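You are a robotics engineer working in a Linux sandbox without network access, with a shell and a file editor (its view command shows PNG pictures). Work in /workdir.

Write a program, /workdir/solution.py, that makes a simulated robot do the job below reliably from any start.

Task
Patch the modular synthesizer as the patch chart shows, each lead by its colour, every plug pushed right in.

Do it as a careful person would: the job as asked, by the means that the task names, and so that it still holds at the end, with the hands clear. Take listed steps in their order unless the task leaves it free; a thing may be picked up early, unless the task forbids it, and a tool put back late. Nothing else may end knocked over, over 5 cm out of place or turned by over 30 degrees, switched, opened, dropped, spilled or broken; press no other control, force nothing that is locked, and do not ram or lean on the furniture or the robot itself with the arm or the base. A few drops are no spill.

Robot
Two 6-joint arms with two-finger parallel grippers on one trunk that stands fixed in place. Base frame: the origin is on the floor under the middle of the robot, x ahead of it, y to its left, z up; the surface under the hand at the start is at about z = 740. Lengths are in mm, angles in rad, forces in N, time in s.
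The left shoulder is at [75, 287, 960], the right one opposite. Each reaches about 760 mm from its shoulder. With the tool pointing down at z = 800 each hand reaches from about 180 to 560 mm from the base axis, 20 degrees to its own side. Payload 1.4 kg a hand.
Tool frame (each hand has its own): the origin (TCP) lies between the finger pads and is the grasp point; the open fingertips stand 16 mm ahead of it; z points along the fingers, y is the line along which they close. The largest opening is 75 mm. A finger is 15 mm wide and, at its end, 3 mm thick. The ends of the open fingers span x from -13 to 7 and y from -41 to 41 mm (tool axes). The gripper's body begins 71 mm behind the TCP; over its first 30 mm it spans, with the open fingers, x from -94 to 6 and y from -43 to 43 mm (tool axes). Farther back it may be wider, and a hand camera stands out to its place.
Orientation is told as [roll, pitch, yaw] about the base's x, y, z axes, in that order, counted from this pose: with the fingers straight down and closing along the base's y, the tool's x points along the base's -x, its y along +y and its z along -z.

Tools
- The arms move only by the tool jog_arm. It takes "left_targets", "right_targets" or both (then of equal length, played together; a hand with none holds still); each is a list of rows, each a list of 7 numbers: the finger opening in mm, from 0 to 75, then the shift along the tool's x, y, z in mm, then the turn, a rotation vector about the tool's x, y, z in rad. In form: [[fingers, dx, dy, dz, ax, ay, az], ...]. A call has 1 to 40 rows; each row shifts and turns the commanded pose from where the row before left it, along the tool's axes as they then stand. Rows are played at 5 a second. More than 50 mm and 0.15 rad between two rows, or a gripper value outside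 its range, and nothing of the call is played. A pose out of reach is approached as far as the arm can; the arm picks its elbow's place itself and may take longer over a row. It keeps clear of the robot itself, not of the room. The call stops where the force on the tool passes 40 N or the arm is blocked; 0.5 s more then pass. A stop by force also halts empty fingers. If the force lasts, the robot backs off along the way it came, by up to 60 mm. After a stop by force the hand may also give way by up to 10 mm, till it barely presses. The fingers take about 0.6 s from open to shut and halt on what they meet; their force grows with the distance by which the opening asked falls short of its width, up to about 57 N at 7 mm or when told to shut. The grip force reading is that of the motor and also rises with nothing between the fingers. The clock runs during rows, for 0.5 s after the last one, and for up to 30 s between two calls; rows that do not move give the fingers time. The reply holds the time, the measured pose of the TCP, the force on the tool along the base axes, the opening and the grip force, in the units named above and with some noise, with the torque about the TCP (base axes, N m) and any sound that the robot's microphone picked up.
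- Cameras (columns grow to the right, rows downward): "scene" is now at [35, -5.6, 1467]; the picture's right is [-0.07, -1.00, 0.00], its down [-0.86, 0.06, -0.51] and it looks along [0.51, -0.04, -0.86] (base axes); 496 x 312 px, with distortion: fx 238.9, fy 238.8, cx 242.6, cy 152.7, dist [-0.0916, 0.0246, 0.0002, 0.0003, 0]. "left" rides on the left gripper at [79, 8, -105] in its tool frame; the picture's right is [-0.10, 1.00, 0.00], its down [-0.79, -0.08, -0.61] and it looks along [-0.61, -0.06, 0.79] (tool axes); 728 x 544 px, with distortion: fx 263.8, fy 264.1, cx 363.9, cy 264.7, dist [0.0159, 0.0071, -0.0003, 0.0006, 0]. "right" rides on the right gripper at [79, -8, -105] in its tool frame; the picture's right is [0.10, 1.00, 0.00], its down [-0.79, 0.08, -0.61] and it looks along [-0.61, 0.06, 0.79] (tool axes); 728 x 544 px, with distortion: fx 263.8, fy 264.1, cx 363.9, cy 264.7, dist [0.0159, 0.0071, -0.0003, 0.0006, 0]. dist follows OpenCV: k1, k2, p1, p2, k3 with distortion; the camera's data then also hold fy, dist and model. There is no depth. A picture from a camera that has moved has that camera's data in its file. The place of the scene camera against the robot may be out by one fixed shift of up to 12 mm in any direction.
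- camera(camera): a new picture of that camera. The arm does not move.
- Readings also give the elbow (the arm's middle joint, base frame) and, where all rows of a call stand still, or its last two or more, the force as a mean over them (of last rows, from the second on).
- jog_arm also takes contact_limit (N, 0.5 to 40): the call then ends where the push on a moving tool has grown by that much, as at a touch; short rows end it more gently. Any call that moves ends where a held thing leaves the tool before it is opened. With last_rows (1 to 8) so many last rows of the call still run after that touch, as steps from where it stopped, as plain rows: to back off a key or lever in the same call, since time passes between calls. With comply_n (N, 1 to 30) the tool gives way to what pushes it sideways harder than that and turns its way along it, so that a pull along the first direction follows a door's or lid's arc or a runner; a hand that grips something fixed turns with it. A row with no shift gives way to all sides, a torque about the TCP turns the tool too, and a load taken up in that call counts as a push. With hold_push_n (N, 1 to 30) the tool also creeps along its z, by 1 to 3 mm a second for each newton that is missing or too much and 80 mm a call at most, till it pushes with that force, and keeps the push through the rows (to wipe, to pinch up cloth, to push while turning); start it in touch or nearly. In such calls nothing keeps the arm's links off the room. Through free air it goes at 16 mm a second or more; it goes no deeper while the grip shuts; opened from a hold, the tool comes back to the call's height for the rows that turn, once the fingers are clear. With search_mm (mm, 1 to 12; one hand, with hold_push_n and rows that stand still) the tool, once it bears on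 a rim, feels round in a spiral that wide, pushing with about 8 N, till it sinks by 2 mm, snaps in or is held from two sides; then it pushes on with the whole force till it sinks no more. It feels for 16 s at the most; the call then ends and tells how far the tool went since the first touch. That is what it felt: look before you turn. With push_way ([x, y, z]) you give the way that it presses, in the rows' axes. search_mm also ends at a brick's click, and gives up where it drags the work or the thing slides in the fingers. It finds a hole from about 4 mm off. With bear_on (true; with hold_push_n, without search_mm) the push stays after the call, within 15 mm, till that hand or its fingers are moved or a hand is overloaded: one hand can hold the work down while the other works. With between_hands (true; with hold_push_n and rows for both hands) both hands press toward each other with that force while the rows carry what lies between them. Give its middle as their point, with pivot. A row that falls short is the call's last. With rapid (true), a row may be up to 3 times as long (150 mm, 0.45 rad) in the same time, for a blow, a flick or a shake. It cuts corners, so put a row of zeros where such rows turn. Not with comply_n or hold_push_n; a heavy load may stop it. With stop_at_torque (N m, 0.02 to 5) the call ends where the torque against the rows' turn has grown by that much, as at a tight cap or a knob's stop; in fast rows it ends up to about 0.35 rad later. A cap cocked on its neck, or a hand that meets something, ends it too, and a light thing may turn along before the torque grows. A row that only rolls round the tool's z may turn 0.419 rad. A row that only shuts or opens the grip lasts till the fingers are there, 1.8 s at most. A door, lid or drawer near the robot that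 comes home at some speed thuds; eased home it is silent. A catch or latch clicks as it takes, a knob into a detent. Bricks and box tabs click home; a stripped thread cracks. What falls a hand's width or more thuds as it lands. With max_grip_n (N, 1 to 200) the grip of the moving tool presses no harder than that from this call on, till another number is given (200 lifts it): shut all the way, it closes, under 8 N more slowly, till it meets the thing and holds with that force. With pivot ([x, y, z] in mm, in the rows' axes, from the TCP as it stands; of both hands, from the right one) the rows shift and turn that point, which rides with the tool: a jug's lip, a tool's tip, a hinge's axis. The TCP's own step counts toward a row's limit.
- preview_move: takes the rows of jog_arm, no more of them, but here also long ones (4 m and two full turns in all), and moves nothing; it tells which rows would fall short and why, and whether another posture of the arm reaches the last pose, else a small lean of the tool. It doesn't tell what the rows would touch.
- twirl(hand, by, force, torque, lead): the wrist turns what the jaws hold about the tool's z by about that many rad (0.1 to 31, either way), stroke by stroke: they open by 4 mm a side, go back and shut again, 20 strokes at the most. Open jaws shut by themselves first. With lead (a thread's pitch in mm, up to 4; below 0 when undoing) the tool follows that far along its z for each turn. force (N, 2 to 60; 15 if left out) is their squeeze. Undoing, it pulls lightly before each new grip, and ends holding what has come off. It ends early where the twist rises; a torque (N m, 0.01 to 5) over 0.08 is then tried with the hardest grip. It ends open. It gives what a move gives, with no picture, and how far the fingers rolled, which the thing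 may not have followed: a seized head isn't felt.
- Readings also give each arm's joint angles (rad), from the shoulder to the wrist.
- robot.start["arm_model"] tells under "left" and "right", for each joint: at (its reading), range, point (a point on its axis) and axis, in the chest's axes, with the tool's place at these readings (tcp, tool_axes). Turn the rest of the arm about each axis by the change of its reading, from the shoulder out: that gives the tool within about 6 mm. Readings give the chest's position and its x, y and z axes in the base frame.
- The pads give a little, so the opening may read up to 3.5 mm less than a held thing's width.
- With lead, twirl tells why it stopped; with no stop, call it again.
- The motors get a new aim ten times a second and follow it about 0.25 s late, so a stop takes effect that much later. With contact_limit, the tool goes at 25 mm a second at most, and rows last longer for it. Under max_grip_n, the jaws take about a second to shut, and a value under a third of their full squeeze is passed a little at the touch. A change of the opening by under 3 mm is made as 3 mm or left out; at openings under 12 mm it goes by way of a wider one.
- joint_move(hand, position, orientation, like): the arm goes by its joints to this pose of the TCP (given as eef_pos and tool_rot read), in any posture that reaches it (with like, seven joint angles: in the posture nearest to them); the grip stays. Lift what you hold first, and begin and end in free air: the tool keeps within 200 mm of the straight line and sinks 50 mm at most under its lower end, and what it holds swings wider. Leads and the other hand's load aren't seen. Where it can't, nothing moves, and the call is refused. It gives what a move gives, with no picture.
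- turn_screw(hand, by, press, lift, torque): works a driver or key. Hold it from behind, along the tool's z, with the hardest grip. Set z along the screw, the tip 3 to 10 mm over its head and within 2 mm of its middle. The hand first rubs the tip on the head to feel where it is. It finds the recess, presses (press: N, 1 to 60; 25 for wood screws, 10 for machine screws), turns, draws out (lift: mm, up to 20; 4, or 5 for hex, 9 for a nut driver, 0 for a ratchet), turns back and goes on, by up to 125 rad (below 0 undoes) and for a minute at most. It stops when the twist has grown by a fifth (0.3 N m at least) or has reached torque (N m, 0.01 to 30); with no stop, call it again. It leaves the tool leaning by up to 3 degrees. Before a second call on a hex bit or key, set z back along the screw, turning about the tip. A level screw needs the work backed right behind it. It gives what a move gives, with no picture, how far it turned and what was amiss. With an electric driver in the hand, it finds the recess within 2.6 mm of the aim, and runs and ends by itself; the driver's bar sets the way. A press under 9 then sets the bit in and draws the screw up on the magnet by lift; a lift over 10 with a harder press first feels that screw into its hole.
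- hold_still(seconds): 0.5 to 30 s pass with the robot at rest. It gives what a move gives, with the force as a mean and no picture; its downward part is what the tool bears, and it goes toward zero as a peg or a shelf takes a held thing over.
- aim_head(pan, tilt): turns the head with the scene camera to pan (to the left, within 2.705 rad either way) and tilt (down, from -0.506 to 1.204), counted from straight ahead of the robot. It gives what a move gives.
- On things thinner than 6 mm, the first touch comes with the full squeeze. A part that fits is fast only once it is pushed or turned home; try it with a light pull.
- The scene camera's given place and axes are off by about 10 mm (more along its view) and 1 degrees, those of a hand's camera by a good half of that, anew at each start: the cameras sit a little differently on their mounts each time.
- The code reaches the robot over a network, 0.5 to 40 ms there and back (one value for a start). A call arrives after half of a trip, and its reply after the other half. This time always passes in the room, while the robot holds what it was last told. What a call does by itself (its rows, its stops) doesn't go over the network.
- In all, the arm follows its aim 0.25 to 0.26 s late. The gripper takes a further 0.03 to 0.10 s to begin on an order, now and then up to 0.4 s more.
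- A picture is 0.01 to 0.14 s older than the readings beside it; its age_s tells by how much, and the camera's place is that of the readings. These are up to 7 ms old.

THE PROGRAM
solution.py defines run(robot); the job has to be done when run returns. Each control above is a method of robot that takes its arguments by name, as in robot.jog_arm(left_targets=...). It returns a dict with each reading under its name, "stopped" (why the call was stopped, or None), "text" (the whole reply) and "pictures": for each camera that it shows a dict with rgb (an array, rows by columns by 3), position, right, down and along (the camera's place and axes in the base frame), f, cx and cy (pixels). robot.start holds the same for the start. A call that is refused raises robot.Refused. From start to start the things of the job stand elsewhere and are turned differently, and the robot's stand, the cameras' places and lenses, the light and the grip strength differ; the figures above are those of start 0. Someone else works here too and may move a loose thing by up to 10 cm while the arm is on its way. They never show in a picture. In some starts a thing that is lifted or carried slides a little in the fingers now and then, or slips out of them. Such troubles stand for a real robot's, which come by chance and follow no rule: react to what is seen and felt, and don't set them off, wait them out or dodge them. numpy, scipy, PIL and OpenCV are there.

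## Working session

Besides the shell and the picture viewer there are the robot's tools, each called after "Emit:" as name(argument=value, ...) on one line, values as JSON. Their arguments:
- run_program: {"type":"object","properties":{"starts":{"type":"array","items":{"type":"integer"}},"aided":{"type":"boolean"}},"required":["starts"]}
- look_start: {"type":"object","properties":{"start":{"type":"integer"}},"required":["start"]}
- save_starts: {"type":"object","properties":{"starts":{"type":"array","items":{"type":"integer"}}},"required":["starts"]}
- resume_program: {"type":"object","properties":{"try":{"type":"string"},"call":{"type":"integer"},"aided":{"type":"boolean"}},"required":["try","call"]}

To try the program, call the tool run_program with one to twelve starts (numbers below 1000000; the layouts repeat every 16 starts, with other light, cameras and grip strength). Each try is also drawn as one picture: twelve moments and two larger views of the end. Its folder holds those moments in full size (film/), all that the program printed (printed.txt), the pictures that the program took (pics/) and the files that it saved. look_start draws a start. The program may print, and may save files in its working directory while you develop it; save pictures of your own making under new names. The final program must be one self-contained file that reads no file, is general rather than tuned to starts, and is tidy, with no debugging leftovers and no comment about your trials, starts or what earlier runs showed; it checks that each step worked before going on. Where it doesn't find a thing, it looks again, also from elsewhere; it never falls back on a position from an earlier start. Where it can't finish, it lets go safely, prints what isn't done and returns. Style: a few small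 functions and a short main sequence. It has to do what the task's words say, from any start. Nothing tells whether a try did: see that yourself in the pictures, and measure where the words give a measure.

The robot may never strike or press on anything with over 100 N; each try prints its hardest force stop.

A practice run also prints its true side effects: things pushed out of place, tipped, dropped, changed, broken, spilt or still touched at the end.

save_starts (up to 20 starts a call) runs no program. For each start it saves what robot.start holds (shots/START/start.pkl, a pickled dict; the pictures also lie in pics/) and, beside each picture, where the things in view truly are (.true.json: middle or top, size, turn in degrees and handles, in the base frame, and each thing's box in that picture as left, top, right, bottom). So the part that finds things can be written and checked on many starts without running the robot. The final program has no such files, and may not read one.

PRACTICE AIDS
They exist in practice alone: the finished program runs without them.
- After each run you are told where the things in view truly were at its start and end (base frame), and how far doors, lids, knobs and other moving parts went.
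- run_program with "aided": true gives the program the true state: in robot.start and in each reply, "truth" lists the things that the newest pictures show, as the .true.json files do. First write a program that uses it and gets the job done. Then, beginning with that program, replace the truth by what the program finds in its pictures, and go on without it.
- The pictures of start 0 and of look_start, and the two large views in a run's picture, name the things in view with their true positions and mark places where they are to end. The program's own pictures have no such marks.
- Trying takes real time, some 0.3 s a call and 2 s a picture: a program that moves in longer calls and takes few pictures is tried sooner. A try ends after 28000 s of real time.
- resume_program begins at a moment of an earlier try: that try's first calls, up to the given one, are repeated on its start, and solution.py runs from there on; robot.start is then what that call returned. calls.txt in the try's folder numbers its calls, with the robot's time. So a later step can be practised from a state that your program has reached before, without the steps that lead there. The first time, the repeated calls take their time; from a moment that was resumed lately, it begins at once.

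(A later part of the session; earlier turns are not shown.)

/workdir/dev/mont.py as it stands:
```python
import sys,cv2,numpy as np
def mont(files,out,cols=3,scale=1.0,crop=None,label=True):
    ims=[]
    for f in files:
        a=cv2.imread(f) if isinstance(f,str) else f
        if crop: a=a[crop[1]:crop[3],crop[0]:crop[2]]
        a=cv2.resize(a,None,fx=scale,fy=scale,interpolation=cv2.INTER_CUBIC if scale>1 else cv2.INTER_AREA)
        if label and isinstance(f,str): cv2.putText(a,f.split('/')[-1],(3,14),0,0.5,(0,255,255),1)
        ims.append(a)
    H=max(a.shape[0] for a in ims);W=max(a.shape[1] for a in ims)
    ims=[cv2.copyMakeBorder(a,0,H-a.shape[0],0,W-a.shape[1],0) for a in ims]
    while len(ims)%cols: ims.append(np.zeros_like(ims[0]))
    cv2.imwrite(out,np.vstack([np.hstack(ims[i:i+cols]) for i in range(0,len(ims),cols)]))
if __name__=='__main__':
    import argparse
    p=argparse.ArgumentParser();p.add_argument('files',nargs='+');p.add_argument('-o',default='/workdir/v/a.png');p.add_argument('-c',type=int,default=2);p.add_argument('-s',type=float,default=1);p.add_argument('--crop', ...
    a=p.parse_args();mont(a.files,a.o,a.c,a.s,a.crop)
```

```bash
cd /workdir && cat src/c_view.py src/d_plug.py; cat dev/dbg.py dev/x2.py dev/s.py dev/n.sh dev/h.py dev/w.py dev/t4.py
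```

```text
# ---------------------------------------------------------------- pictures and the panel in them

def camera_pose(picture):
    u, _, vt = np.linalg.svd(np.array([picture['right'], picture['down'], picture['along']]).T)
    return pose(u @ vt, np.array(picture['position']))


class View:
    """A picture, the pose T of its camera and a mask of what the robot itself doesn't hide."""

    def __init__(self, picture, T):
        self.T, self.K = T, np.array([[picture['f'], 0, picture['cx']], [0, picture['fy'], picture['cy']], [0, 0, 1]])
        source = cv2.initUndistortRectifyMap(self.K, np.array(picture['dist']), None, self.K, picture['rgb'].shape[1::-1], cv2.CV_32F)
        smooth = cv2.GaussianBlur(picture['rgb'].astype(np.float32), (0, 0), 0.6)
        self.image = cv2.remap(smooth, *source, cv2.INTER_LINEAR, borderMode=cv2.BORDER_REPLICATE)
        self.log = np.log(self.image + 8)
        self.tint = self.log[..., ::2] - self.log[..., 1:2]
        self.free = cv2.remap(np.ones_like(source[0]), *source, cv2.INTER_NEAREST)

    def project(self, points, T=None):
        P = (self.K @ inv(self.T if T is None else T)[:3]).astype(points.dtype)
        u, v, w = P[:, :3] @ points.reshape(-1, 3).T + P[:, 3:]
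        return np.stack([u, v] / np.maximum(w, 1), -1).reshape(points.shape[:-1] + (2,))

    def slopes(self, points, T):
        """Where the points are seen, and how that changes as the camera turns and shifts."""
        at = self.project(points, T)
        return at, np.stack([self.project(points, nudged(T, d)) - at for d in 1e-4 * np.eye(6)], -1) / 1e-4

    def cover(self, blocks):
        """A mask that is 0 where these convex sets of points show."""
        mask = np.ones_like(self.free)
        for block in blocks:
            block = block[apply(inv(self.T), block)[:, 2] > 5]
            if len(block):
                cv2.fillConvexPoly(mask, cv2.convexHull(self.project(block).clip(-9000, 9000).round().astype(np.int32)), 0)
        return mask

    def layers(self, image):
        """The image for points above the panel, and for those below it, which the synthesizer's case may hide."""
        return np.dstack([image, image * self.cover([grid(np.linspace(-66, 66, 12), np.linspace(-215, 215, 40), [0])])])

    def read(self, layers, points):
        values = sample(layers, self.project(points))
        return np.where(points[..., 2] < -2, values[..., 1], values[..., 0])


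def sample(image, pixels):
    values = cv2.remap(image, pixels.reshape(len(pixels), -1, 2).astype(np.float32), None, cv2.INTER_LINEAR)
    return values.reshape(pixels.shape[:-1] + image.shape[2:])


def find_panel(view):
    """The panel's pose in the base frame by its pattern of light and dark modules, and how well that fits."""
    cell, cheek, modules = 4.0, (70, 45, 30), [(170, 155, 140), (150, 150, 155), (60, 75, 105), (55, 55, 60)]
    pattern = np.full((40, 108, 3), cheek, np.float32)
    pattern[36:] = 150, 115, 70
    for i, shade in enumerate((0, 2, 1, 3, 0)):
        pattern[4:36, 4 + 20 * i:24 + 20 * i] = modules[shade]
    ground = grid(np.arange(100, 850, cell), np.arange(-800, 800, cell), [0]).reshape(-1, 400, 3)
    best = (-1, None)
    for yaw in np.radians(np.arange(-75, 76, 2.5)):
        frame = pose(rot(yaw * UP), PANEL_HEIGHT * UP)
        above = sample(view.log, view.project(apply(frame, ground)))
        _, fit, _, (col, row) = cv2.minMaxLoc(cv2.matchTemplate(above, np.log(pattern + 8), cv2.TM_CCOEFF_NORMED))
        if fit > best[0]:
            best = fit, pose(frame[:3, :3], apply(frame, ground[row, col] + cell * np.array([19.5, 53.5, 0])))
    return best


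def panel_edges():
    """Points on the panel's edges, the way to their brighter side and the colour channel that shows it."""
    rows = [(x, y, 0, 0, side, 0, 0) for y, side in ((120, 1), (40, -1), (-40, 1), (-120, -1)) for x in range(-61, 62, 5)]
    for y in grid((160, 0, -160), range(-35, 36, 5)).sum(1):
        rows += [(-64.25, y, -0.7, 1, 0, 0, 2), (65.1, y, 0.7, -1, 0, 0, 2)]
    rows = np.array(rows)
    return rows[:, :3], rows[:, 3:6], rows[:, 6].astype(int)


EDGE_AT, EDGE_SIDE, EDGE_CHANNEL = panel_edges()


def edge_profiles(view, T, reach):
    """The rise in brightness across each edge point, by half pixels; how the points move; which are in view."""
    at, slopes = view.slopes(EDGE_AT, T)
    along = unit(view.project(EDGE_AT + np.cross(EDGE_SIDE, 0.5 * UP), T) - at)
    across = along[:, ::-1] * [-1, 1]
    across *= np.sign(((view.project(EDGE_AT + 0.5 * EDGE_SIDE, T) - at) * across).sum(1, keepdims=True))
    line = at[:, None] + np.arange(-reach - 2, reach + 2.1, 0.5)[:, None] * across[:, None]
    profile = sum(sample(view.log, line + k * along[:, None]) for k in (-1.5, 0, 1.5)) / 3
    light = np.exp(profile[np.arange(len(at)), :, EDGE_CHANNEL])
    rise = 2 * (light[:, 6:-2] - light[:, 2:-6]) / (light[:, 8:] + light[:, :-8])
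    seen = (sample(view.free, line) > 0.9) & (apply(inv(T), EDGE_AT)[:, 2:] > 30)
    seen = seen[:, 8:] & seen[:, :-8]
    return rise * seen, np.einsum('ij,ijk->ik', across, slopes), seen[:, 2 * reach]


def hole_centres(view, T):
    """The jacks whose holes show, and the holes' pixels."""
    offsets = grid(np.linspace(-4, 4, 33), np.linspace(-4, 4, 33), [0])
    radius = np.linalg.norm(offsets, axis=1)
    pixels = view.project(JACKS[:, None] + offsets, T)
    light = sample(view.image, pixels).max(-1)
    rim, dark = np.percentile(light[:, radius > 3], 25, axis=1), light[:, radius < 2.5].min(1)
    size = np.linalg.svd(pixels[:, [32, -33]] - pixels[:, :1], compute_uv=False)[:, 1]
    shows = (sample(view.free, pixels) > 0.9).all(1) & (dark < 0.7 * rim) & (rim - dark > 8) & (size > 3.5)
    weight = (np.clip((dark + rim)[:, None] / 2 - light, 0, None) * (radius < 3.8))[shows, :, None]
    return JACKS[shows], (pixels[shows] * weight).sum(1) / weight.sum(1)


def climb(score, cov, rounds, count):
    """The offset from zero with the best score, by ever narrower random draws."""
    draw, mean = np.random.default_rng(0), np.zeros(len(cov))
    for step in range(rounds):
        tries = draw.multivariate_normal(mean, cov, count)
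        best = tries[np.argsort(-score(tries, step))[:count // 12]]
        mean, cov = best.mean(0), 1.25 * np.cov(best.T) + 0.1 * cov
    return mean


def fit_camera(view, doubt, least):
    """The camera's pose by the panel's edges and holes and its covariance; None unless at `least` so many points fit."""
    rise, slopes, _ = edge_profiles(view, view.T, 70)
    maps = [cv2.GaussianBlur(np.clip(rise - 0.08, 0, 0.3), (0, 1), blur) for blur in np.geomspace(20, 3, 12)]

    def score(tries, step):
        return maps[step][np.arange(len(rise)), np.clip(np.rint(2 * tries @ slopes.T).astype(int) + 140, 0, 280)].sum(1)

    T = nudged(view.T, climb(score, doubt, 12, 800))
    for reach in (8, 5, 4, 3, 2, 2):
        rise, slopes, seen = edge_profiles(view, T, reach + 1)
        peak = np.argmax(rise[:, 2:-2], 1) + 2
        a, b, c = (rise[np.arange(len(peak)), peak + i] for i in (-1, 0, 1))
        edge = (b > 0.15) & (b >= a) & (b >= c) & (a > 0) & (c > 0)
        jacks, holes = hole_centres(view, T) if reach <= 3 else (JACKS[:0], np.zeros((0, 2)))
        at, hole_slopes = view.slopes(jacks, T)
        A = np.vstack([slopes[edge], hole_slopes.reshape(-1, 6)])
        off = np.r_[((peak + 0.5 * (a - c) / np.minimum(a - 2 * b + c, -1e-6)) / 2 - reach - 1)[edge], (holes - at).ravel()]
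        worth, d = np.r_[np.ones(edge.sum()), np.full(holes.size, 8)], np.zeros(6)
        for _ in range(5):
            weight = worth / (1 + ((off - A @ d) / (0.25 * reach)) ** 2) ** 2
            firmness = A.T @ (A * weight[:, None]) + inv(doubt)
            d = np.linalg.solve(firmness, A.T @ (weight * off) - inv(doubt) @ between(view.T, T))
        T = nudged(T, d)
    fits = (np.abs(off - A @ d) < 0.8)[:edge.sum()].sum()
    view.fit = fits, seen.sum(), len(jacks)
    return (T, inv(firmness)) if fits > max(least, 0.6 * seen.sum()) else None


# ---------------------------------------------------------------- plugs in the pictures

# Colours as (log red/green, log blue/green): the leads, and the wood, panel and wall behind them.
TINTS = {'red': (1.15, -0.17), 'yellow': (0.24, -1.4), 'blue': (-0.33, 0.46), 'green': (-0.75, -0.65), 'pink': (0.68, 0.3)}
BACKDROPS = [(0.22, -0.33), (0.08, -0.08), (0.38, 0.1), (0.55, -0.45)]
BLUE_MODULE, ITS_TINT = grid((-66, 66), (-122, -38), [0]), (-0.2, 0.24)


def colour_map(view, colour):
    """How much each pixel is of the lead's colour, from -1 to 1."""
    red, blue = cv2.split(view.tint)

    def share(back_red, back_blue):
        way = TINTS[colour][0] - back_red, TINTS[colour][1] - back_blue
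        return ((red - back_red) * way[0] + (blue - back_blue) * way[1]) / (way[0] ** 2 + way[1] ** 2 + 1e-3)

    core = np.all([share(*other) > 0.45 for other in BACKDROPS + [t for name, t in TINTS.items() if name != colour]], 0)
    core &= (share(*ITS_TINT) > 0.45) | (view.cover([BLUE_MODULE]) > 0)
    away = cv2.distanceTransform((~core).astype(np.uint8), cv2.DIST_L2, 5)
    weight, *around = (cv2.GaussianBlur(np.float32(away > 2.5) * part, (0, 0), 2) for part in (1, red, blue))
    rim = np.clip((share(*(around / (weight + 1e-6))) - 0.45) / 0.3, -1, 1)
    return view.layers(np.where(away > 2.5, -1, np.where(weight < 0.01, 1, rim)).astype(np.float32))


# Points on a plug's outline (along it, across it, toward its rim), the way out there, and the part: side, end, tail.
OUTLINE = np.array([(s, (5.2 + s / 55) * side, 0, 0, side, 0, 0) for s in (-11, -6, -1, 4, 8, 11.5) for side in (-1, 1)]
                   + [(SLEEVE, t, np.sqrt(27.5 - t * t), 1, 0, 0, 1) for t in (-3.4, -2, -0.7, 0.7, 2, 3.4)]
                   + [(s, (5.4 + s / 7.2) * side, 0, 0, side, 0, 2) for s in (-16, -19, -22, -25) for side in (-1, 1)])


def agreement(view, colours, middles, axes):
    """How well each outline point lies on an edge of the colour, for plugs with these middles and axes."""
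    ray = middles - view.T[:3, 3]
    across = unit(np.cross(axes, ray))
    rim = np.cross(across, axes) * -np.sign((axes * ray).sum(-1, keepdims=True))
    pixel = np.linalg.norm(ray[0]) / view.K[0, 0]
    probes = OUTLINE[:, None, :3] + OUTLINE[:, None, 3:6] * np.array([[-pixel], [pixel], [-2.4], [3]])
    values = view.read(colours, np.float32(middles)[:, None] + np.float32(probes.reshape(-1, 3)) @ np.float32(np.stack([axes, across, rim], 1)))
    return values.reshape(len(ray), -1, 4) @ [0.25, -0.25, 0.25, -0.25]


def plug_frame(axis):
    """Axes with z along the plug and x as far upward as can be."""
    y = unit(np.cross(axis, UP + [1e-3, 0, 0]))
    return np.stack([np.cross(y, axis), y, axis], -1)


class Plug:
    """A plug by its sleeve's middle and its axis toward the pin; `scores` tell how well each sight shows it."""

    def __init__(self, middle, axis, scores=()):
        self.middle, self.axis, self.scores = middle, axis, np.array(scores)

    def moved(self, T):
        return Plug(apply(T, self.middle), T[..., :3, :3] @ self.axis, self.scores)

    def along(self, mm):
        return self.middle + np.multiply.outer(mm, self.axis)

    def lies(self):
        return self.middle[2] < TABLE + 2 * RADIUS and abs(self.axis[2]) < 0.25

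    def score(self):
        """Off the table it takes two sights to place a plug."""
        return np.sort(np.r_[0, self.scores])[-1 if self.lies() else -2]

    def refit(self, sights, spread=(3, 3, 3, 0.25, 0.25), lying=1):
        """The plug near this one that fits best in the sights, pairs of a view and its colour map. The spread is in
        depth, across and along the plug as the last sight shows it, then in tilt, the first two ways."""
        across = unit(np.cross(self.axis, self.middle - sights[-1][0].T[:3, 3]))
        frame = np.array([np.cross(across, self.axis), across, self.axis])

        def vary(d):
            return self.middle + d[:, :3] @ frame, unit(self.axis + d[:, 3:] @ frame[:2])

        def score(d, _):
            middles, axes = vary(d)
            height, tilt = middles[:, 2] - TABLE - RADIUS, np.abs(axes[:, 2])
            unlikely = 0.02 * np.minimum(np.abs(height), 6) + 0.4 * np.minimum(tilt, 0.3) + 0.1 * np.maximum(-1.5 - height, 0)
            fit = sum(agreement(*sight, middles, axes).mean(1) for sight in sights)
            return fit - lying * unlikely - 0.005 * ((d / spread) ** 2).sum(1)

        middles, axes = vary(climb(score, np.diag(np.square(spread)), 9, 240)[None])
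        agree = np.array([agreement(*sight, middles, axes)[0] for sight in sights])
        parts = np.sort([agree[:, OUTLINE[:, 6] == part].mean(1) for part in range(3)], 0)
        return Plug(middles[0], axes[0], (parts[0] + parts[1]) / 2)


def sights_of(views, colour):
    return [(view, colour_map(view, colour)) for view in views]


def plug_near(spot, sights):
    """The plug that fits best around this spot, whichever way it points."""
    draw = np.random.default_rng(0)
    axes = unit(draw.normal(size=(1500, 3)) * [1, 1, 0.1 if spot[2] < TABLE + 2 * RADIUS else 1])
    middles = spot + axes * draw.uniform(-12, 12, (1500, 1)) + draw.normal(size=(1500, 3)) * [1.2, 1.2, 0.5]
    best = np.argmax(sum(agreement(*sight, middles, axes).mean(1) for sight in sights))
    fits = [Plug(middles[best], sign * axes[best]).refit(sights) for sign in (1, -1)]
    return max(fits, key=lambda fit: fit.scores.sum())


def stands_out(plug, sights):
    """False if what looks like a plug is only a part of some larger thing of its colour."""
    view, colours = sights[np.argmax(plug.scores)]
    around = plug.middle + grid(range(-44, 45, 2), range(-44, 45, 2), [0])
    return not plug.lies() or (view.read(colours, around[None]) > 0).mean() < 0.27


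def in_line(plug, other, sights):
    """True if the sight that shows the plug best shows the other one at the same spot."""
    best = np.argmax(plug.scores)
    eye = sights[best][0].T[:3, 3]
    return other.scores[best] > 0.4 and np.linalg.norm(np.cross(unit(plug.middle - eye), other.along([-8, 0, 8]) - eye), axis=1).min() < 8


def find_plugs(sights, low, high, allowed):
    """The plugs that the sights show between the corners `low` and `high`, where they are `allowed`; the best first."""
    space = np.float32(np.stack(np.meshgrid(*map(np.arange, low, high, (4, 4, 5)), indexing='ij'), -1))
    widths = [np.zeros(space.shape[:3])]
    for view, colours in sights:
        thick = view.layers(cv2.distanceTransform(np.uint8(colours[..., 0] > 0), cv2.DIST_L2, 5))
        radius = view.read(thick, space) * ((space - view.T[:3, 3]) @ view.T[:3, 2]) / view.K[0, 0]
        widths.append(np.minimum(radius, 3 * RADIUS - 1.5 * radius))
    second, first = np.sort(widths, 0)[-2:]
    width = np.where(space[..., 2] > TABLE + RADIUS, second, np.maximum(0.9 * first, 1.1 * second))
    crowding = cv2.blur(np.float32(width[..., 0] > 3.2), (23, 23))[..., None]
    space, rank, plugs = space[width > 3.2], (width * (1 - crowding) ** 2)[width > 3.2], []
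    left = (distance(space, FIXTURES[:2]) > 2) & allowed(space)
    while left.any() and len(plugs) < 10:
        spot = space[np.argmax(rank * left)]
        plugs.append(plug_near(spot, sights))
        left &= np.linalg.norm(space[:, None] - np.vstack([spot, plugs[-1].along([-16, -8, 0, 8])]), axis=-1).min(1) > 11
    plugs.sort(key=lambda plug: np.maximum(plug.scores, 0).sum(), reverse=True)
    plugs = [plug for i, plug in enumerate(plugs) if plug.score() > 0.45 and allowed(plug.middle) and stands_out(plug, sights)
             and not any(in_line(plug, better, sights) for better in plugs[:i])]
    return sorted(plugs, key=Plug.score, reverse=True)


# ================= dev only
import pickle, time, sys, os
np.set_printoptions(precision=1, suppress=True, linewidth=170)
LOG, TRUTH, CALLS, STATES = [], {}, [0], {}
def show(x):
    if isinstance(x, Plug): return f'P({x.middle} {np.round(x.axis * 100).astype(int)} {np.round(x.scores * 100).astype(int)})'.replace('  ', ' ')
    return f'{x:.1f}' if isinstance(x, float) else str(x)
OUT = open('notes.txt', 'w')
def note(*a): print(f'[{CALLS[0]} {TRUTH.get("t", 0):.0f}s]', *map(show, a), file=OUT, flush=True)
def mark(bench, *what):
    note('=====', *what[:4])
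    STATES[CALLS[0]] = dict(what=what, plugged=dict(bench.plugged), home=bench.home, proud=dict(bench.proud), out=[a.hand for a in bench.out],
        arms=[{k: (v.middle, v.axis) if isinstance(v, Plug) else v for k, v in a.__dict__.items() if k not in ('robot', 'linkage', 'other')} for a in bench.arms])
    for a in STATES[CALLS[0]]['arms']: a['reply'] = {k: v for k, v in a['reply'].items() if k != 'pictures'}
def restore(bench, run, call):
    st = pickle.load(open(f'/workdir/runs/{run}/states.pkl', 'rb'))[call]
    bench.plugged = st['plugged']; bench.home = st['home']; bench.proud = st.get('proud', {}); bench.out = {a for a in bench.arms if a.hand in st['out']}; CALLS[0] = call
    for a, d in zip(bench.arms, st['arms']): a.__dict__.update(d); a.held = a.held and Plug(*a.held)
    return st['what']
def dev_plug(arm, seen, colour):
    L = [t for t in TRUTH.get('now', []) if t['name'] == colour + ' plug']
    if not L: return
    c = [apply(inv(TRUTH.get('S', arm.panel())), np.array(t['centre'], float)) + [0, 0, 0] - 2.5 * seen.axis for t in L]; i = int(np.argmin([np.linalg.norm(x - seen.middle) for x in c]))
    a = arm.panel()[:3, :3] @ seen.axis
    note('      true', c[i] - seen.middle, 'tilt', L[i]['tilt'], 'est', round(np.degrees(np.arccos(-a[2]))))
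def dev_truth(arm, colour=''):
    out = []
    for t in TRUTH.get('now', []):
        c = apply(inv(arm.panel()), np.array(t['centre'])).round().astype(int).tolist()
        if t['name'].startswith(colour) and t['name'].endswith(' plug') and (colour or c[2] > 20): out.append(f"{t['name'][0]}{c}y{t['yaw'] + 90:.0f}t{t['tilt']}")
        if t['name'].startswith('modular'): out.append(f"S{c}y{t['yaw'] + 90:.0f}t{t['tilt']}")
    return ' '.join(out).replace(', ', ' ')
def dev_look(arm): arm.look(); note('   truth', dev_truth(arm))
def dev_scene(bench, arm, colour=''):
    bench.robot.camera(camera='scene'); note('   scene', arm.at(HOLD), np.array(arm.reply[arm.hand + '_wrist_force']), dev_truth(arm, colour))
def dev_trail(goal, tip, trail):
    f = unit(goal[:3, 2] * [1, 1, 0]); note('  trail', *[np.array([f, np.cross(UP, f), UP]) @ (p - apply(goal, tip)) for p in trail])
def dev_rel(arm, goal, tip):
    f = unit(goal[:3, 2] * [1, 1, 0]); return np.array([f, np.cross(UP, f), UP]) @ (arm.at(tip) - apply(goal, tip))
class Spy:
    def __init__(s, robot): s.r = robot; s.start = robot.start; s.Refused = robot.Refused
    def __getattr__(s, name):
        def call(**k):
            r = getattr(s.r, name)(**k); CALLS[0] += 1; TRUTH['last'] = r
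            if 'time_s' in r: TRUTH['t'] = r['time_s']
            if r.get('truth'):
                TRUTH['now'] = r['truth']
                for t in r['truth']:
                    if t['name'].startswith('modular'): TRUTH['S'] = pose(rot(np.radians(t['yaw'] + 90) * UP), np.array(t['centre']) + [0, 0, 20.])
            return r
        return call
_look, _play, _init = Arm.look, play, Arm.__init__
def init(self, robot, hand):
    if 'pictures' not in robot.start or hand not in robot.start['pictures']:
        robot.start = pickle.load(open('/workdir/shots/0/start.pkl', 'rb'))
    _init(self, robot, hand)
def look(self, *a, **k):
    v = _look(self, *a, **k); r = TRUTH['last']; p = r['pictures'][self.hand]
    LOG.append(dict(hand=self.hand, pic={k: x for k, x in p.items() if k != 'rgb'}, jpg=cv2.imencode('.png', p['rgb'])[1], T=v.T, placed=v.placed, joints=self.joints, errors=self.errors, call=CALLS[0],
                    tool=self.tool(), mount=self.mount(), panel=self.panel(), given_mount=self.given_mount, given_panel=self.given_panel, blocks=apply(self.tool(), gripper_blocks(self.width())), truth=r.get('truth'), gap=self.width()))
    note(f'  look#{len(LOG) - 1} {self.hand[0]}', tuple(int(x) for x in v.fit), *((v.off * np.repeat([57.3, 1], 3), round(v.chi)) if hasattr(v, 'off') else ()), ('SLID' if v.slid else '') if v.placed else 'UNPLACED')
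    return v
def play(paths):
    ok = _play(paths); self = next(iter(paths))
    if not ok: note('  STOP', [a.hand[0] for a in paths], [l[:130] for l in self.reply['text'].split('\n') if 'reach' in l or 'stopped' in l], *[(a.joints * 100).round().astype(int) for a in paths])
    if 'heard' in self.reply['text']: note('  ', [l for l in self.reply['text'].split('\n') if 'heard' in l])
    return ok
Arm.look, Arm.__init__ = look, init
_run = run
def run(robot):
    t0 = time.time()
    try: _run(Spy(robot))
    except Exception:
        import traceback; print(''.join(l for l in traceback.format_exc().splitlines(True) if '^' not in l)[-900:])
    finally:
        pickle.dump(LOG, open('log.pkl', 'wb')); pickle.dump(STATES, open('states.pkl', 'wb')); print('real s', round(time.time() - t0), 'cpu', round(time.process_time()))

def run(robot):
    bench = Bench(robot)
    job = open('/workdir/dev/job.txt').read().split()
    if job[0] == 'new':
        bench.calibrate()
    else:
        what = restore(bench, job[0], int(job[1]))
        if what[0] == 'plug_in':
            plug_in(bench, what[1]); lay_down(bench)
    for colour in job[2:] or CHART:
        if colour[0] == '-':
            arm = take_standing(bench, int(colour[1:]))
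            if arm and pull_out(bench, arm, int(colour[1:])):
                dev_scene(bench, arm); insert(bench, arm, 'red', int(colour[1:]))
            continue
        for _ in range(3):
            if set(bench.jacks_of(colour)) != set(CHART[colour]):
                patch(bench, colour)
    mark(bench, 'end', bench.plugged)
    for arm in bench.arms:
        bench.park(arm)
# compact story of runs: s.py 032 [starts]
import sys,re,glob
for d in ([f'/workdir/runs/{sys.argv[1]}_start{s}' for s in sys.argv[2:]] or sorted(glob.glob(f'/workdir/runs/{sys.argv[1]}_start*'))):
    print(d.split('/')[-1],end=''); last=None
    for l in open(d+'/notes.txt'):
        m=re.match(r'\[(\d+) (\d+)s\] *(.*)',l)
        if not m: continue
        c,t,x=m.groups(); o=''
        sc=lambda: '/'.join(re.findall(r'\[([^\[\]]*)\]\)',x)[0].split()[-2:]) if 'P(' in x else '-'
        if x.startswith('===== patch'): o=f'\n {c} {x.split()[2]}:'
        elif x.startswith('===== end'): o=f'\n {c} end {t}s '+str(len(re.findall(':',x)))
        elif x.startswith('====='): o=f'<{c}{"I" if "plug_in" in x else "II"}>'
        elif x.startswith('found') and 'P(' not in x: o='f-'
        elif x.startswith('again') and 'P(' not in x: o='a-'
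        elif x.startswith('hanging'): o='h'+sc()
        elif x.startswith('strain') and float(x.split()[1])>5: o='s%.0f'%float(x.split()[1])
        elif x.startswith('grasp'): a=[float(v) for v in x[x.rindex('[')+1:-1].split()]; o=x.split()[1][0].upper()+('' if a[0]==60 and a[2]==0 else '(%d,%d,%d)'%tuple(a))
        elif x.startswith('close'): o='c'+sc().split('/')[-1]
        elif x.startswith('down'): o='g'+x.split()[-1]
        elif x.startswith('STOP'): o='STOP:'+('arm' if 'other arm' in x else 'body' if 'body' in x else 'force' if 'force' in x else 'blocked' if 'blocked' in x else 'left' if 'left the tool' in x else 'joint' if 'joint' in x else 'reach')+f'@{c}'
        elif 'heard' in x: o='!'+x.split('heard: ')[1][:-2]
        elif x.startswith('release'): o='swap'+x.split()[1]
        elif x.startswith('trail'): o='t%d'%x.count('[')
        elif x.startswith('push'): o='p'+x.split(']')[0].split()[-1]
        elif x.startswith('standing'): o='st'+x.split(']')[0].split()[-1]+'/'+x.split('[')[-1].strip(']').replace('0.','.')
        elif x.startswith('held') and float(x.split()[-1])>5: o='hs%.0f'%float(x.split()[-1])
        elif x.startswith('slid'): o='slid'+x[5:].replace(' ',',').replace(',,',',')
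        elif x.startswith(('FLIP','EMPTY','pull','NOTE')): o=x.split()[0] if x[0]!='N' else x[5:]
        elif 'SLID' in x: o='SLID'
        if o: print(' '+o,end='')
    print()
#!/bin/bash
# usage: n.sh run [from_call to_call]
awk -v a=${2:-0} -v b=${3:-99999} '{c=substr($1,2)+0} c>=a && c<=b' /workdir/runs/$1/notes.txt | grep -v 'look#.*[0-9] *$' | grep -v 'found$' | sed 's/  */ /g; s/\[ /[/g; s/ \]/]/g' | cut -c1-${W:-170}
# usage: h.py run colour size k idx...  close-ups + colour maps round the lowest true plug of this colour above the table
exec(open('/workdir/dev/lib.py').read()); exec(open('/workdir/dev/logs.py').read())
a=sys.argv; L=load(a[1]); colour=a[2]; size,k=int(a[3]),int(a[4]); A,B=[],[]
for i in a[5:]:
    e=L[int(i)]; P=[(apply(inv(e['panel']),np.array(t['centre'])),t['tilt']) for t in e['truth'] if t['name']==colour+' plug']
    P=[p for p in P if p[0][2]<250]
    if not P: continue
    c,t=min(P,key=lambda p:p[0][2]); print(i,c,t)
    im=closeup(e,c,[],size,k,1.2)[::-1,::-1].copy(); cv2.putText(im,i,(4,16),0,0.6,(255,255,0),2); A.append(im); B.append(mapup(e,c,colour,size,k)[::-1,::-1])
sheet('a.png',A+B,len(A))
# usage: w.py run cols idx... whole pictures (upside-up as taken)
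exec(open('/workdir/dev/lib.py').read()); exec(open('/workdir/dev/logs.py').read())
a=sys.argv; L=load(a[1]); ims=[]
for i in a[3:]:
    im=view_of(L[int(i)]).rgb[::-1,::-1].copy(); cv2.putText(im,i,(4,20),0,0.7,(255,255,0),2); ims.append(im)
sheet('a.png',ims,int(a[2]))
# hanging detection on logged pairs
exec(open('/workdir/dev/lib.py').read()); exec(open('/workdir/dev/logs.py').read())
import re
for run in sys.argv[1:]:
    L=load(run); last=[]; 
    for line in open(f'/workdir/runs/{run}/notes.txt'):
        if '===== patch' in line: colour=line.split()[-1]
        m=re.search(r'look#(\d+)',line)
        if m: last=last[-1:]+[int(m[1])]
        if '] hanging' in line and colour=='blue':
            es=[L[i] for i in last]; T=[(apply(inv(es[-1]['panel']),np.array(t['centre'],float)),t['tilt']) for t in es[-1]['truth']+es[0]['truth'] if t['name']==colour+' plug']
            T=min(T,key=lambda t:t[0][2]) if T else (np.zeros(3),0)
            P=find_plugs(sights_of([view_of(e) for e in es],colour),np.array([-270,-150,-20]),np.array([-30,170,190]),lambda p:p[...,2]>TABLE)
            print(run[4:],last,T[1],[((p.middle-T[0]).round().astype(int).tolist(),round(np.degrees(np.arccos(-p.axis[2]))),(p.scores*100).astype(int).tolist()) for p in P])
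```

```bash
cd /workdir && python dev/s.py 032; ls runs | tail -12; nproc
```

```text
032_start0 
 29 blue: s48 slid[0.,0.,0.] s49 slid[0.,0.,0.] s55 slid[0.,0.,0.] s62 slid[0.,0.,0.] 
 83 blue: s62 slid[0.,0.,0.] s64 slid[0.,0.,0.] s64 slid[0.,0.,0.] s59 slid[0.,0.,0.] 
 135 blue: s61 slid[0.,0.,0.] s59 slid[0.,0.,0.] a- s35 slid[0.,0.,0.] s49 slid[0.,0.,0.] 
 191 red: R c89 g9.6 h90/90 s32 h91/-17 s28 h-3/74 s34 h85/85 L c88 g9.6 <224I> t5 t5 t5 t5 
 278 red: R(105,0,0) c64 g0.0 
 292 red: L(90,0,0) c76 g9.6 h53/54 s1688 h55/23 R STOP:arm@316 h80/81 R c0 h76/81 R c49 h82/85 R c74 g9.9 swap0.9 h77/74 L c47 h67/68 s23 L STOP:arm@356 h72/76 L c88 g0.0 h80/82 L c83 g0.0 
 389 yellow: L c91 g9.9 h91/91 R c57 h86/85 R c81 g9.6 <424I> t2 !snap p-14.2 st0.5/.8 <442II> hs6 t5 p-4. hs6 t2 p-4.1 hs6 t3 p-4.6 p-4.5 STOP:force@475 p-14.7 
 479 pink: R(90,0,0) c34 
 486 pink: R(90,0,0) c73 g0.0 
 499 pink: R(90,0,0) c71 g9.6 h75/75 L STOP:arm@519 h68/46 L STOP:body@524 h66/68 L STOP:body@529 h- h- 
 540 green: L(90,0,180) c83 g9.6 h78/76 R c83 g9.6 swap0.7 h89/85 L c81 g9.9 <587I> hs92 
 602 green: R(90,0,0) c83 g9.6 h62/62 s980 h60/16 s1053 h52/53 L c89 g0.0 h54/54 L c86 g0.0 h59/59 s1540 h51/40 L c7 
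 659 green: R(90,0,0) c75 g9.6 h71/72 L c0 h- h- h47/54 s855 h47/-25 s534 h64/68 s901 h63/54 L c87 g0.0 
 707 end 1969s 2
032_start11 
 29 blue: R(100,12,-12) c66 g9.3 STOP:arm@47 h69/67 L STOP:arm@49 STOP:arm@50 h59/72 L STOP:body@54 h66/70 L c63 g9.9 swap0.9 h- h84/92 R c89 g0.0 h91/92 R c82 g9.3 <98I> hs25 t3 !snap p-13.2 <117II> hs10 t3 !snap p-13.2 
 133 red: R(90,0,180) c87 g9.6 h77/82 L c83 g9.9 swap0.7 h51/55 s452 h49/6 R c0 h57/57 s610 h57/0 s617 h0/58 s684 h59/59 s666 h58/0 s656 
 191 red: L c90 g9.6 h55/57 R c0 h78/83 R c82 g9.6 <227I> hs18 t3 !snap p-10.1 <246II> t5 p-10.4 !snap p-13.8 st0.4/.8 
 266 yellow: a- L c91 g9.9 h93/92 R c77 g9.6 <297I> t5 t5 t5 t5 
 351 yellow: R(105,-30,0) c72 g9.3 STOP:arm@368 h83/77 L STOP:arm@370 STOP:arm@371 h79/83 L c86 g0.0 h78/80 L c87 g0.0 STOP:arm@398 h82/80 L STOP:arm@400 STOP:arm@401 
 407 yellow: R c81 
 413 pink: f- R c84 g9.6 h- h- h65/83 L c75 g9.6 <448I> hs10 t3 p-6.9 !snap p-13.2 <468II> t3 !snap p-14.8 st0.4/.9 
 483 green: L(90,0,0) c80 g9.6 h67/62 R c0 h- h48/48 R STOP:arm@513 STOP:arm@514 STOP:arm@516 h77/78 R STOP:arm@518 STOP:arm@519 STOP:arm@521 h76/73 R c10 
 530 green: R(110,0,0) c59 g9.6 STOP:arm@549 h71/74 L c84 g9.9 swap1.0 h79/78 R c0 h- h49/48 R c0 h- h58/54 R c0 STOP:force@587 STOP:body@591 STOP:body@592 
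 592 green: STOP:arm@593 f- f- f- f- R(90,0,180) c0 
 608 end 1622s 6
032_start2 STOP:force@15 SLID 
 29 blue: R(135,6,0) c47 g9.6 SLID h- h- h- h- h- h- h- h- 
 67 blue: a- R(90,0,0) c76 g0.0 
 85 blue: f- R(90,0,0) c69 g9.6 h- h- h78/78 L c73 g9.8 swap0.9 h- h- h81/81 R c81 g0.0 h81/83 s30 h70/87 s31 h86/86 s32 h83/61 R STOP:arm@150 STOP:body@151 
 155 red: R(90,0,180) c83 g9.4 SLID h77/86 L c72 g9.6 swap0.6 h54/51 s1402 h50/8 R c0 h51/48 s22 R c7 h- h55/54 s25 R STOP:arm@209 
 216 red: L c88 g9.8 h55/54 s18 R STOP:arm@241 h- h- h53/19 s14 R STOP:arm@250 h49/51 s36 h- 
 261 red: L c83 g9.4 h54/49 s2014 h50/7 s21 R STOP:arm@286 h57/56 R STOP:arm@291 STOP:arm@292 STOP:arm@294 h53/54 s1166 STOP:arm@296 h65/63 s205 STOP:arm@298 h51/53 s32 
 304 yellow: L c91 g9.6 h85/85 R c0 h- h47/49 s186 h49/0 s185 h- h87/86 s21 R STOP:arm@341 
 348 yellow: L(90,0,0) c67 g9.8 h91/92 R c1 h90/89 R c79 g0.0 h87/90 R c79 g9.6 swap1.0 h49/48 L STOP:arm@407 h- h- h- h- h- h- 
 426 yellow: R c84 g1.8 
 440 pink: R c82 g9.8 h70/74 L SLID c6 h76/64 L c75 g9.8 <475I> t4 !snap p-15.4 st0.5/.8 <495II> t3 !snap p-14.8 st0.5/.8 
 511 green: f- L(95,0,0) c73 g9.8 h- h57/37 R STOP:arm@537 h51/46 s6 R STOP:arm@542 h- h- h- 
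 555 green: L c88 g9.8 h82/82 s12 R STOP:arm@578 h77/83 R c32 h87/85 s17 R STOP:arm@589 h91/92 R STOP:arm@594 
 601 green: L(90,0,0) c77 g9.8 h85/87 R c-2 h76/74 s12 R STOP:arm@630 h74/72 s14 R STOP:arm@635 h85/86 R c2 
 648 end 1752s 2
032_start4 
 29 blue: R(130,6,-12) c60 g9.4 STOP:arm@46 h68/58 L c74 g9.8 swap0.9 h81/82 s26 h72/68 R c87 g9.8 <72I> hs38 
 86 blue: f- R(90,0,0) c69 g9.8 h83/83 L c87 g0.0 h90/91 L c74 h89/88 L c82 g0.0 h59/60 s17 L c0 
 148 blue: f- R(90,0,0) c71 g9.6 h91/91 L STOP:arm@170 h91/91 L c75 g0.0 STOP:arm@183 STOP:arm@184 STOP:arm@186 h56/52 L STOP:arm@188 STOP:arm@189 STOP:arm@191 h73/73 L STOP:arm@193 STOP:arm@194 STOP:arm@196 STOP:arm@197 !thud 
 200 red: STOP:arm@201 R(95,0,0) c69 g8.7 h- h- h- h- h73/76 L c0 h- h- STOP:left@238 !thud 
 242 red: a- f- L c20 
 256 red: !thud L(95,0,0) c74 g9.4 h- h- h0/54 R c0 h- h- h59/59 R c0 
 300 yellow: f- L c91 g9.5 h89/91 R c0 STOP:arm@327 h- h90/87 R c80 h85/81 R c90 g9.8 <346I> t3 !snap p-13.5 st0.4/.8 <363II> t3 !snap p-14.5 st0.4/.8 
 377 pink: f- R(105,0,0) c64 g9.4 h84/88 L c72 g9.6 swap1.0 h53/52 s3450 h53/0 s3049 h94/94 R c87 g0.0 h93/94 R c87 g0.0 h94/93 R c87 g0.0 
 458 pink: R(90,0,180) c77 g9.5 h63/57 L c80 g9.8 swap0.7 h93/93 R c19 h88/88 R c84 g0.0 h90/91 R c76 g0.0 h93/92 R c0 
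 547 pink: STOP:force@548 f- R c82 g9.2 h58/57 s1240 h- h43/56 L c16 h- h45/59 L c83 g9.1 <590I> t3 !snap p-13.6 st0.4/.8 <609II> t3 !snap p-14. st0.4/.8 
 625 green: L c92 g9.4 h63/58 s22 R c0 h- h- h- h- h- h- 
 668 green: R(105,-15,0) c80 g9.8 h75/75 L STOP:arm@690 h- h49/48 s256 h47/0 s229 h0/47 s259 h59/58 s68 h76/-9 L c0 
 712 green: R(90,0,0) c76 g9.8 h90/92 L STOP:arm@735 h91/92 L c89 g8.1 h93/91 L STOP:arm@754 h93/94 L c81 g0.0 
 775 end 2155s 4
032_start5 
 29 blue: R(125,12,-24) c64 g9.6 h53/62 s333 h57/50 L STOP:arm@52 h47/46 s102 h53/45 L STOP:arm@59 h- h49/48 L STOP:arm@66 
 71 blue: f- R(90,0,0) c82 g0.0 
 88 blue: f- R(90,0,0) c77 g0.0 
 104 red: a- R(105,0,-12) c69 g9.6 h70/70 s92 h67/58 s52 h62/68 s470 h71/73 s68 h73/59 s68 h63/69 s63 h69/71 s51 h71/60 s68 
 150 red: R c90 g9.9 h93/90 L STOP:arm@172 h95/94 L STOP:arm@177 h91/93 L c84 g9.9 <188I> t4 p-11. p-11.5 p-11.2 st1.6/.8 <212II> t3 !snap p-14.6 st0.5/.8 
 228 yellow: L c91 g9.6 h91/90 R c6 h85/88 R c78 g9.6 <265I> t3 !snap p-14.1 st0.4/.8 <282II> t3 !snap p-13.3 st0.4/.9 
 298 pink: R c58 g9.9 h69/73 s34 h69/-12 s40 h53/66 L c32 h66/69 L c69 g9.6 <335I> hs12 t5 hs18 t4 STOP:force@360 p-0.4 hs20 t4 STOP:force@371 !snap p-10.4 STOP:reach@372 <375II> STOP:body@376 t3 !snap p-15.8 
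 391 green: L c86 g9.9 h90/89 R c0 h85/80 R STOP:body@421 STOP:arm@422 STOP:arm@424 h77/77 R STOP:arm@426 STOP:arm@427 STOP:arm@429 h83/83 R STOP:arm@431 STOP:arm@432 STOP:arm@434 STOP:arm@435 !thud 
 439 green: R c87 g9.6 h81/79 L c0 h70/71 L c88 g9.6 <474I> t3 !snap p-16.3 <493II> t4 !snap p-13.3 st0.4/.7 
 508 end 1299s 8
032_start9 
 29 blue: s81 slid[0.,0.,0.] s81 slid[0.,0.,0.] s80 slid[0.,0.,0.] s86 slid[0.,0.,0.] 
 81 blue: s83 slid[0.,0.,0.] s81 slid[0.,0.,0.] s81 SLID slid[-3.,-3.,-3.1] s81 slid[-3.,-3.,-3.1] 
 133 blue: s82 STOP:force@145 slid[-3.,-3.,-3.1] s80 SLID slid[-14.5,-10.5,-6.5] s80 SLID slid[-21.7,-15.6,-9.6] s52 STOP:blocked@195 SLID slid[-38.1,-25.7,-13.3] 
 198 red: f- R c90 g9.5 h90/84 L c81 g9.8 <230I> t5 t5 !snap p-12.5 st0.4/.9 <262II> t3 !snap p-13.5 st0.4/.8 
 278 yellow: f- L c91 g9.5 h88/91 R c0 h80/81 R c80 g9.2 <316I> t5 t5 t5 t5 
 373 yellow: L(100,0,0) c62 g9.8 h86/87 s41 h79/74 R c81 g0.0 h89/89 s15 R STOP:arm@410 STOP:arm@411 STOP:arm@413 h86/87 R STOP:arm@415 STOP:arm@416 STOP:arm@418 h87/87 R STOP:arm@420 STOP:arm@421 STOP:arm@422 STOP:arm@424 STOP:arm@425 
 425 yellow: STOP:arm@428 L(90,0,0) STOP:arm@430 
 430 pink: R c80 g9.5 h83/83 L c0 h81/79 L c60 g9.8 <467I> t4 !snap p-13.7 st0.4/.9 <486II> t5 !snap p-13.2 st0.5/.9 
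 503 green: L c93 g9.8 h- h66/63 R c81 g9.5 <533I> t3 !snap p-14.1 st6.8/.6 <552II> t3 !snap p-13.7 
 568 end 1609s 6
030_start11
030_start2
030_start4
030_start5
030_start9
031_start11
032_start0
032_start11
032_start2
032_start4
032_start5
032_start9
2
```

```bash
cd /workdir; cat dev/logs.py dev/lib.py; W=200 dev/n.sh 032_start5 228 265; W=200 dev/n.sh 032_start4 410 458
```

```text
def load(run):
    L=pickle.load(open(f'/workdir/runs/{run}/log.pkl','rb'))
    return L
def view_of(e):
    p=dict(e['pic']); p['rgb']=cv2.imdecode(e['jpg'],-1)
    v=View(p,e['T']); b=e['blocks']; v.free*=cv2.erode(v.cover(b[:10]),None); v.rgb=v.image.clip(0,255).astype(np.uint8); return v
def save(name,rgb): cv2.imwrite('/workdir/v/'+name,np.ascontiguousarray(rgb[...,::-1]))
def closeup(e,centre,plugs=(),size=120,k=4,gain=1.3):
    v=view_of(e); c=v.project(np.array(centre,float)); x0,y0=(c-size/2).round().astype(int)
    pad=cv2.copyMakeBorder(v.rgb,300,300,300,300,0); x0,y0=np.clip([x0,y0],-300,[728+300-size,544+300-size])
    im=cv2.resize(cv2.convertScaleAbs(pad[y0+300:y0+300+size,x0+300:x0+300+size],alpha=gain),None,fx=k,fy=k,interpolation=cv2.INTER_CUBIC)
    px=lambda p:((v.project(p)-[x0,y0]+0.5)*k).astype(np.int32)
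    for p,col in zip(plugs,[(0,255,0),(0,255,255),(255,255,255)]*3):
        F=plug_frame(p.axis); a=np.linspace(0,6.28,20); ring=np.c_[np.cos(a),np.sin(a),0*a]@F.T
        for r,s0,s1 in((5.5,-13,13),(1.75,13,27)):
            cv2.polylines(im,[cv2.convexHull(px(np.vstack([p.along(s0)+r*ring,p.along(s1)+r*ring])))],True,col,1)
    for j in JACKS: cv2.drawMarker(im,tuple(int(x) for x in px(j)),(255,255,0),0,5)
    return im
def sheet(name,ims,cols):
    ims=list(ims)+[np.zeros_like(ims[0])]*(-len(ims)%cols)
    save(name,np.vstack([np.hstack(ims[i:i+cols]) for i in range(0,len(ims),cols)]))
def mapup(e,centre,colour,size=120,k=4):
    v=view_of(e); c=v.project(np.array(centre,float)); x0,y0=(c-size/2).round().astype(int)
    f=v.free.copy(); v.free[:]=1; m=((colour_map(v,colour)[...,0]+1)*127).astype(np.uint8)
    im=np.dstack([m,m,np.maximum(m,((1-f)*120).astype(np.uint8))]); pad=cv2.copyMakeBorder(im,300,300,300,300,0)
    return cv2.resize(pad[y0+300:y0+300+size,x0+300:x0+300+size],None,fx=k,fy=k,interpolation=cv2.INTER_NEAREST)
import glob,pickle,sys,time,os,json
sys.path.insert(0,'/workdir/dev')
for f in sorted(glob.glob('/workdir/src/[a-y]_*.py')): exec(compile(open(f).read(),f,'exec'))
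from mont import mont
np.set_printoptions(precision=2,suppress=True,linewidth=170)
[228 588s] ===== patch yellow
[230 592s] found P([-164.9 299. -44.5] [-5 100 0] [62]) P([-122.3 301.8 -44.5] [-17 99 0] [57])
[233 602s] again P([-165.2 300.9 -44.6] [-6 100 0] [60 71]) P([-122.6 303.2 -44.6] [-13 99 0] [51 71])
[233 602s] strain 0.0
[233 602s] grasp left P([-165.2 300.9 -44.6] [-6 100 0] [60 71]) [60. 0. 0.]
[235 607s] look#64 l (3, 18, 0) UNPLACED
[235 607s] close P([-167.4 301.3 -41.] [-6 100 -1] [9 19 91])
[235 607s] true [4.5 0.2 -4.] tilt 90 est 90
[241 619s] down P([0.7 -0.4 12.3] [87 0 50] [9 19 91]) gap 9.6
[251 656s] hanging P([-160.3 -25.5 16.6] [-2 -37 -93] [91 90]) P([-143. 99.7 114.5] [-6 61 79] [60 61])
[251 656s] strain 0.0
[251 656s] grasp right P([-160.3 -25.5 16.6] [-2 -37 -93] [91 90]) [60. 36. 0.]
[253 661s] close P([-162.6 -33.7 23.7] [-22 -98 0] [20 20 6])
[253 661s] true [-3.9 -7.9 8.3] tilt 7 est 90
[257 666s] hanging P([-166.4 -43.4 33.8] [3 -16 -99] [85 88])
[257 666s] strain 0.0
[257 666s] grasp right P([-166.4 -43.4 33.8] [3 -16 -99] [85 88]) [60. 42. 0.]
[259 671s] close P([-166.7 -45. 34.2] [5 -3 -100] [25 25 78])
[259 671s] true [-0.4 1.1 0.3] tilt 7 est 4
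[265 687s] down P([-1. -0.1 11.8] [86 -1 50] [25 25 78]) gap 9.6
[265 687s] ===== plug_in yellow
[265 687s] plan 1.4 [('right', 8), ('left', 1)]
[413 1070s] hanging P([-190.7 102.5 185.9] [-43 -89 16] [53 52])
[413 1070s] strain 3450.4
[415 1072s] hanging P([-192.3 87.9 188.] [-40 -90 15] [54 53 0])
[415 1072s] strain 3048.8
[417 1075s] hanging P([-196.5 -45.3 33.8] [26 -32 -91] [-15 94 94])
[417 1075s] strain 0.0
[417 1075s] grasp right P([-196.5 -45.3 33.8] [26 -32 -91] [-15 94 94]) [60. 54. 0.]
[419 1080s] close P([-197.1 -47.9 37.4] [27 -42 -87] [-4 25 26 87])
[419 1080s] true [-1.6 -4.1 1.8] tilt 34 est 30
[423 1092s] down P([0.2 -1. 11.] [87 0 50] [-4 25 26 87]) gap 0.0
[429 1105s] hanging P([-198.7 -48.6 37.2] [20 -29 -94] [93 94])
[429 1105s] strain 0.0
[429 1105s] grasp right P([-198.7 -48.6 37.2] [20 -29 -94] [93 94]) [60. 54. 0.]
[431 1109s] close P([-198.7 -46.6 35.8] [19 -47 -86] [27 28 87])
[431 1109s] true [-0.8 -2.2 0.3] tilt 31 est 30
[435 1123s] down P([-0.5 -0.3 11.4] [87 0 50] [27 28 87]) gap 0.0
[441 1134s] hanging P([-193.8 -32.4 20.6] [20 -46 -87] [94 93]) P([-116.4 120.4 105.] [-16 -2 -99] [50 51])
[441 1134s] strain 0.0
[441 1134s] grasp right P([-193.8 -32.4 20.6] [20 -46 -87] [94 93]) [60. 48. 0.]
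[443 1140s] close P([-195.4 -39.7 29.] [19 -56 -80] [25 24 87])
[443 1140s] true [-2.1 -3.9 4.] tilt 32 est 37
[449 1159s] down P([0.8 -4.3 16.6] [88 -1 48] [25 24 87]) gap 0.0
[458 1196s] ===== patch pink
```

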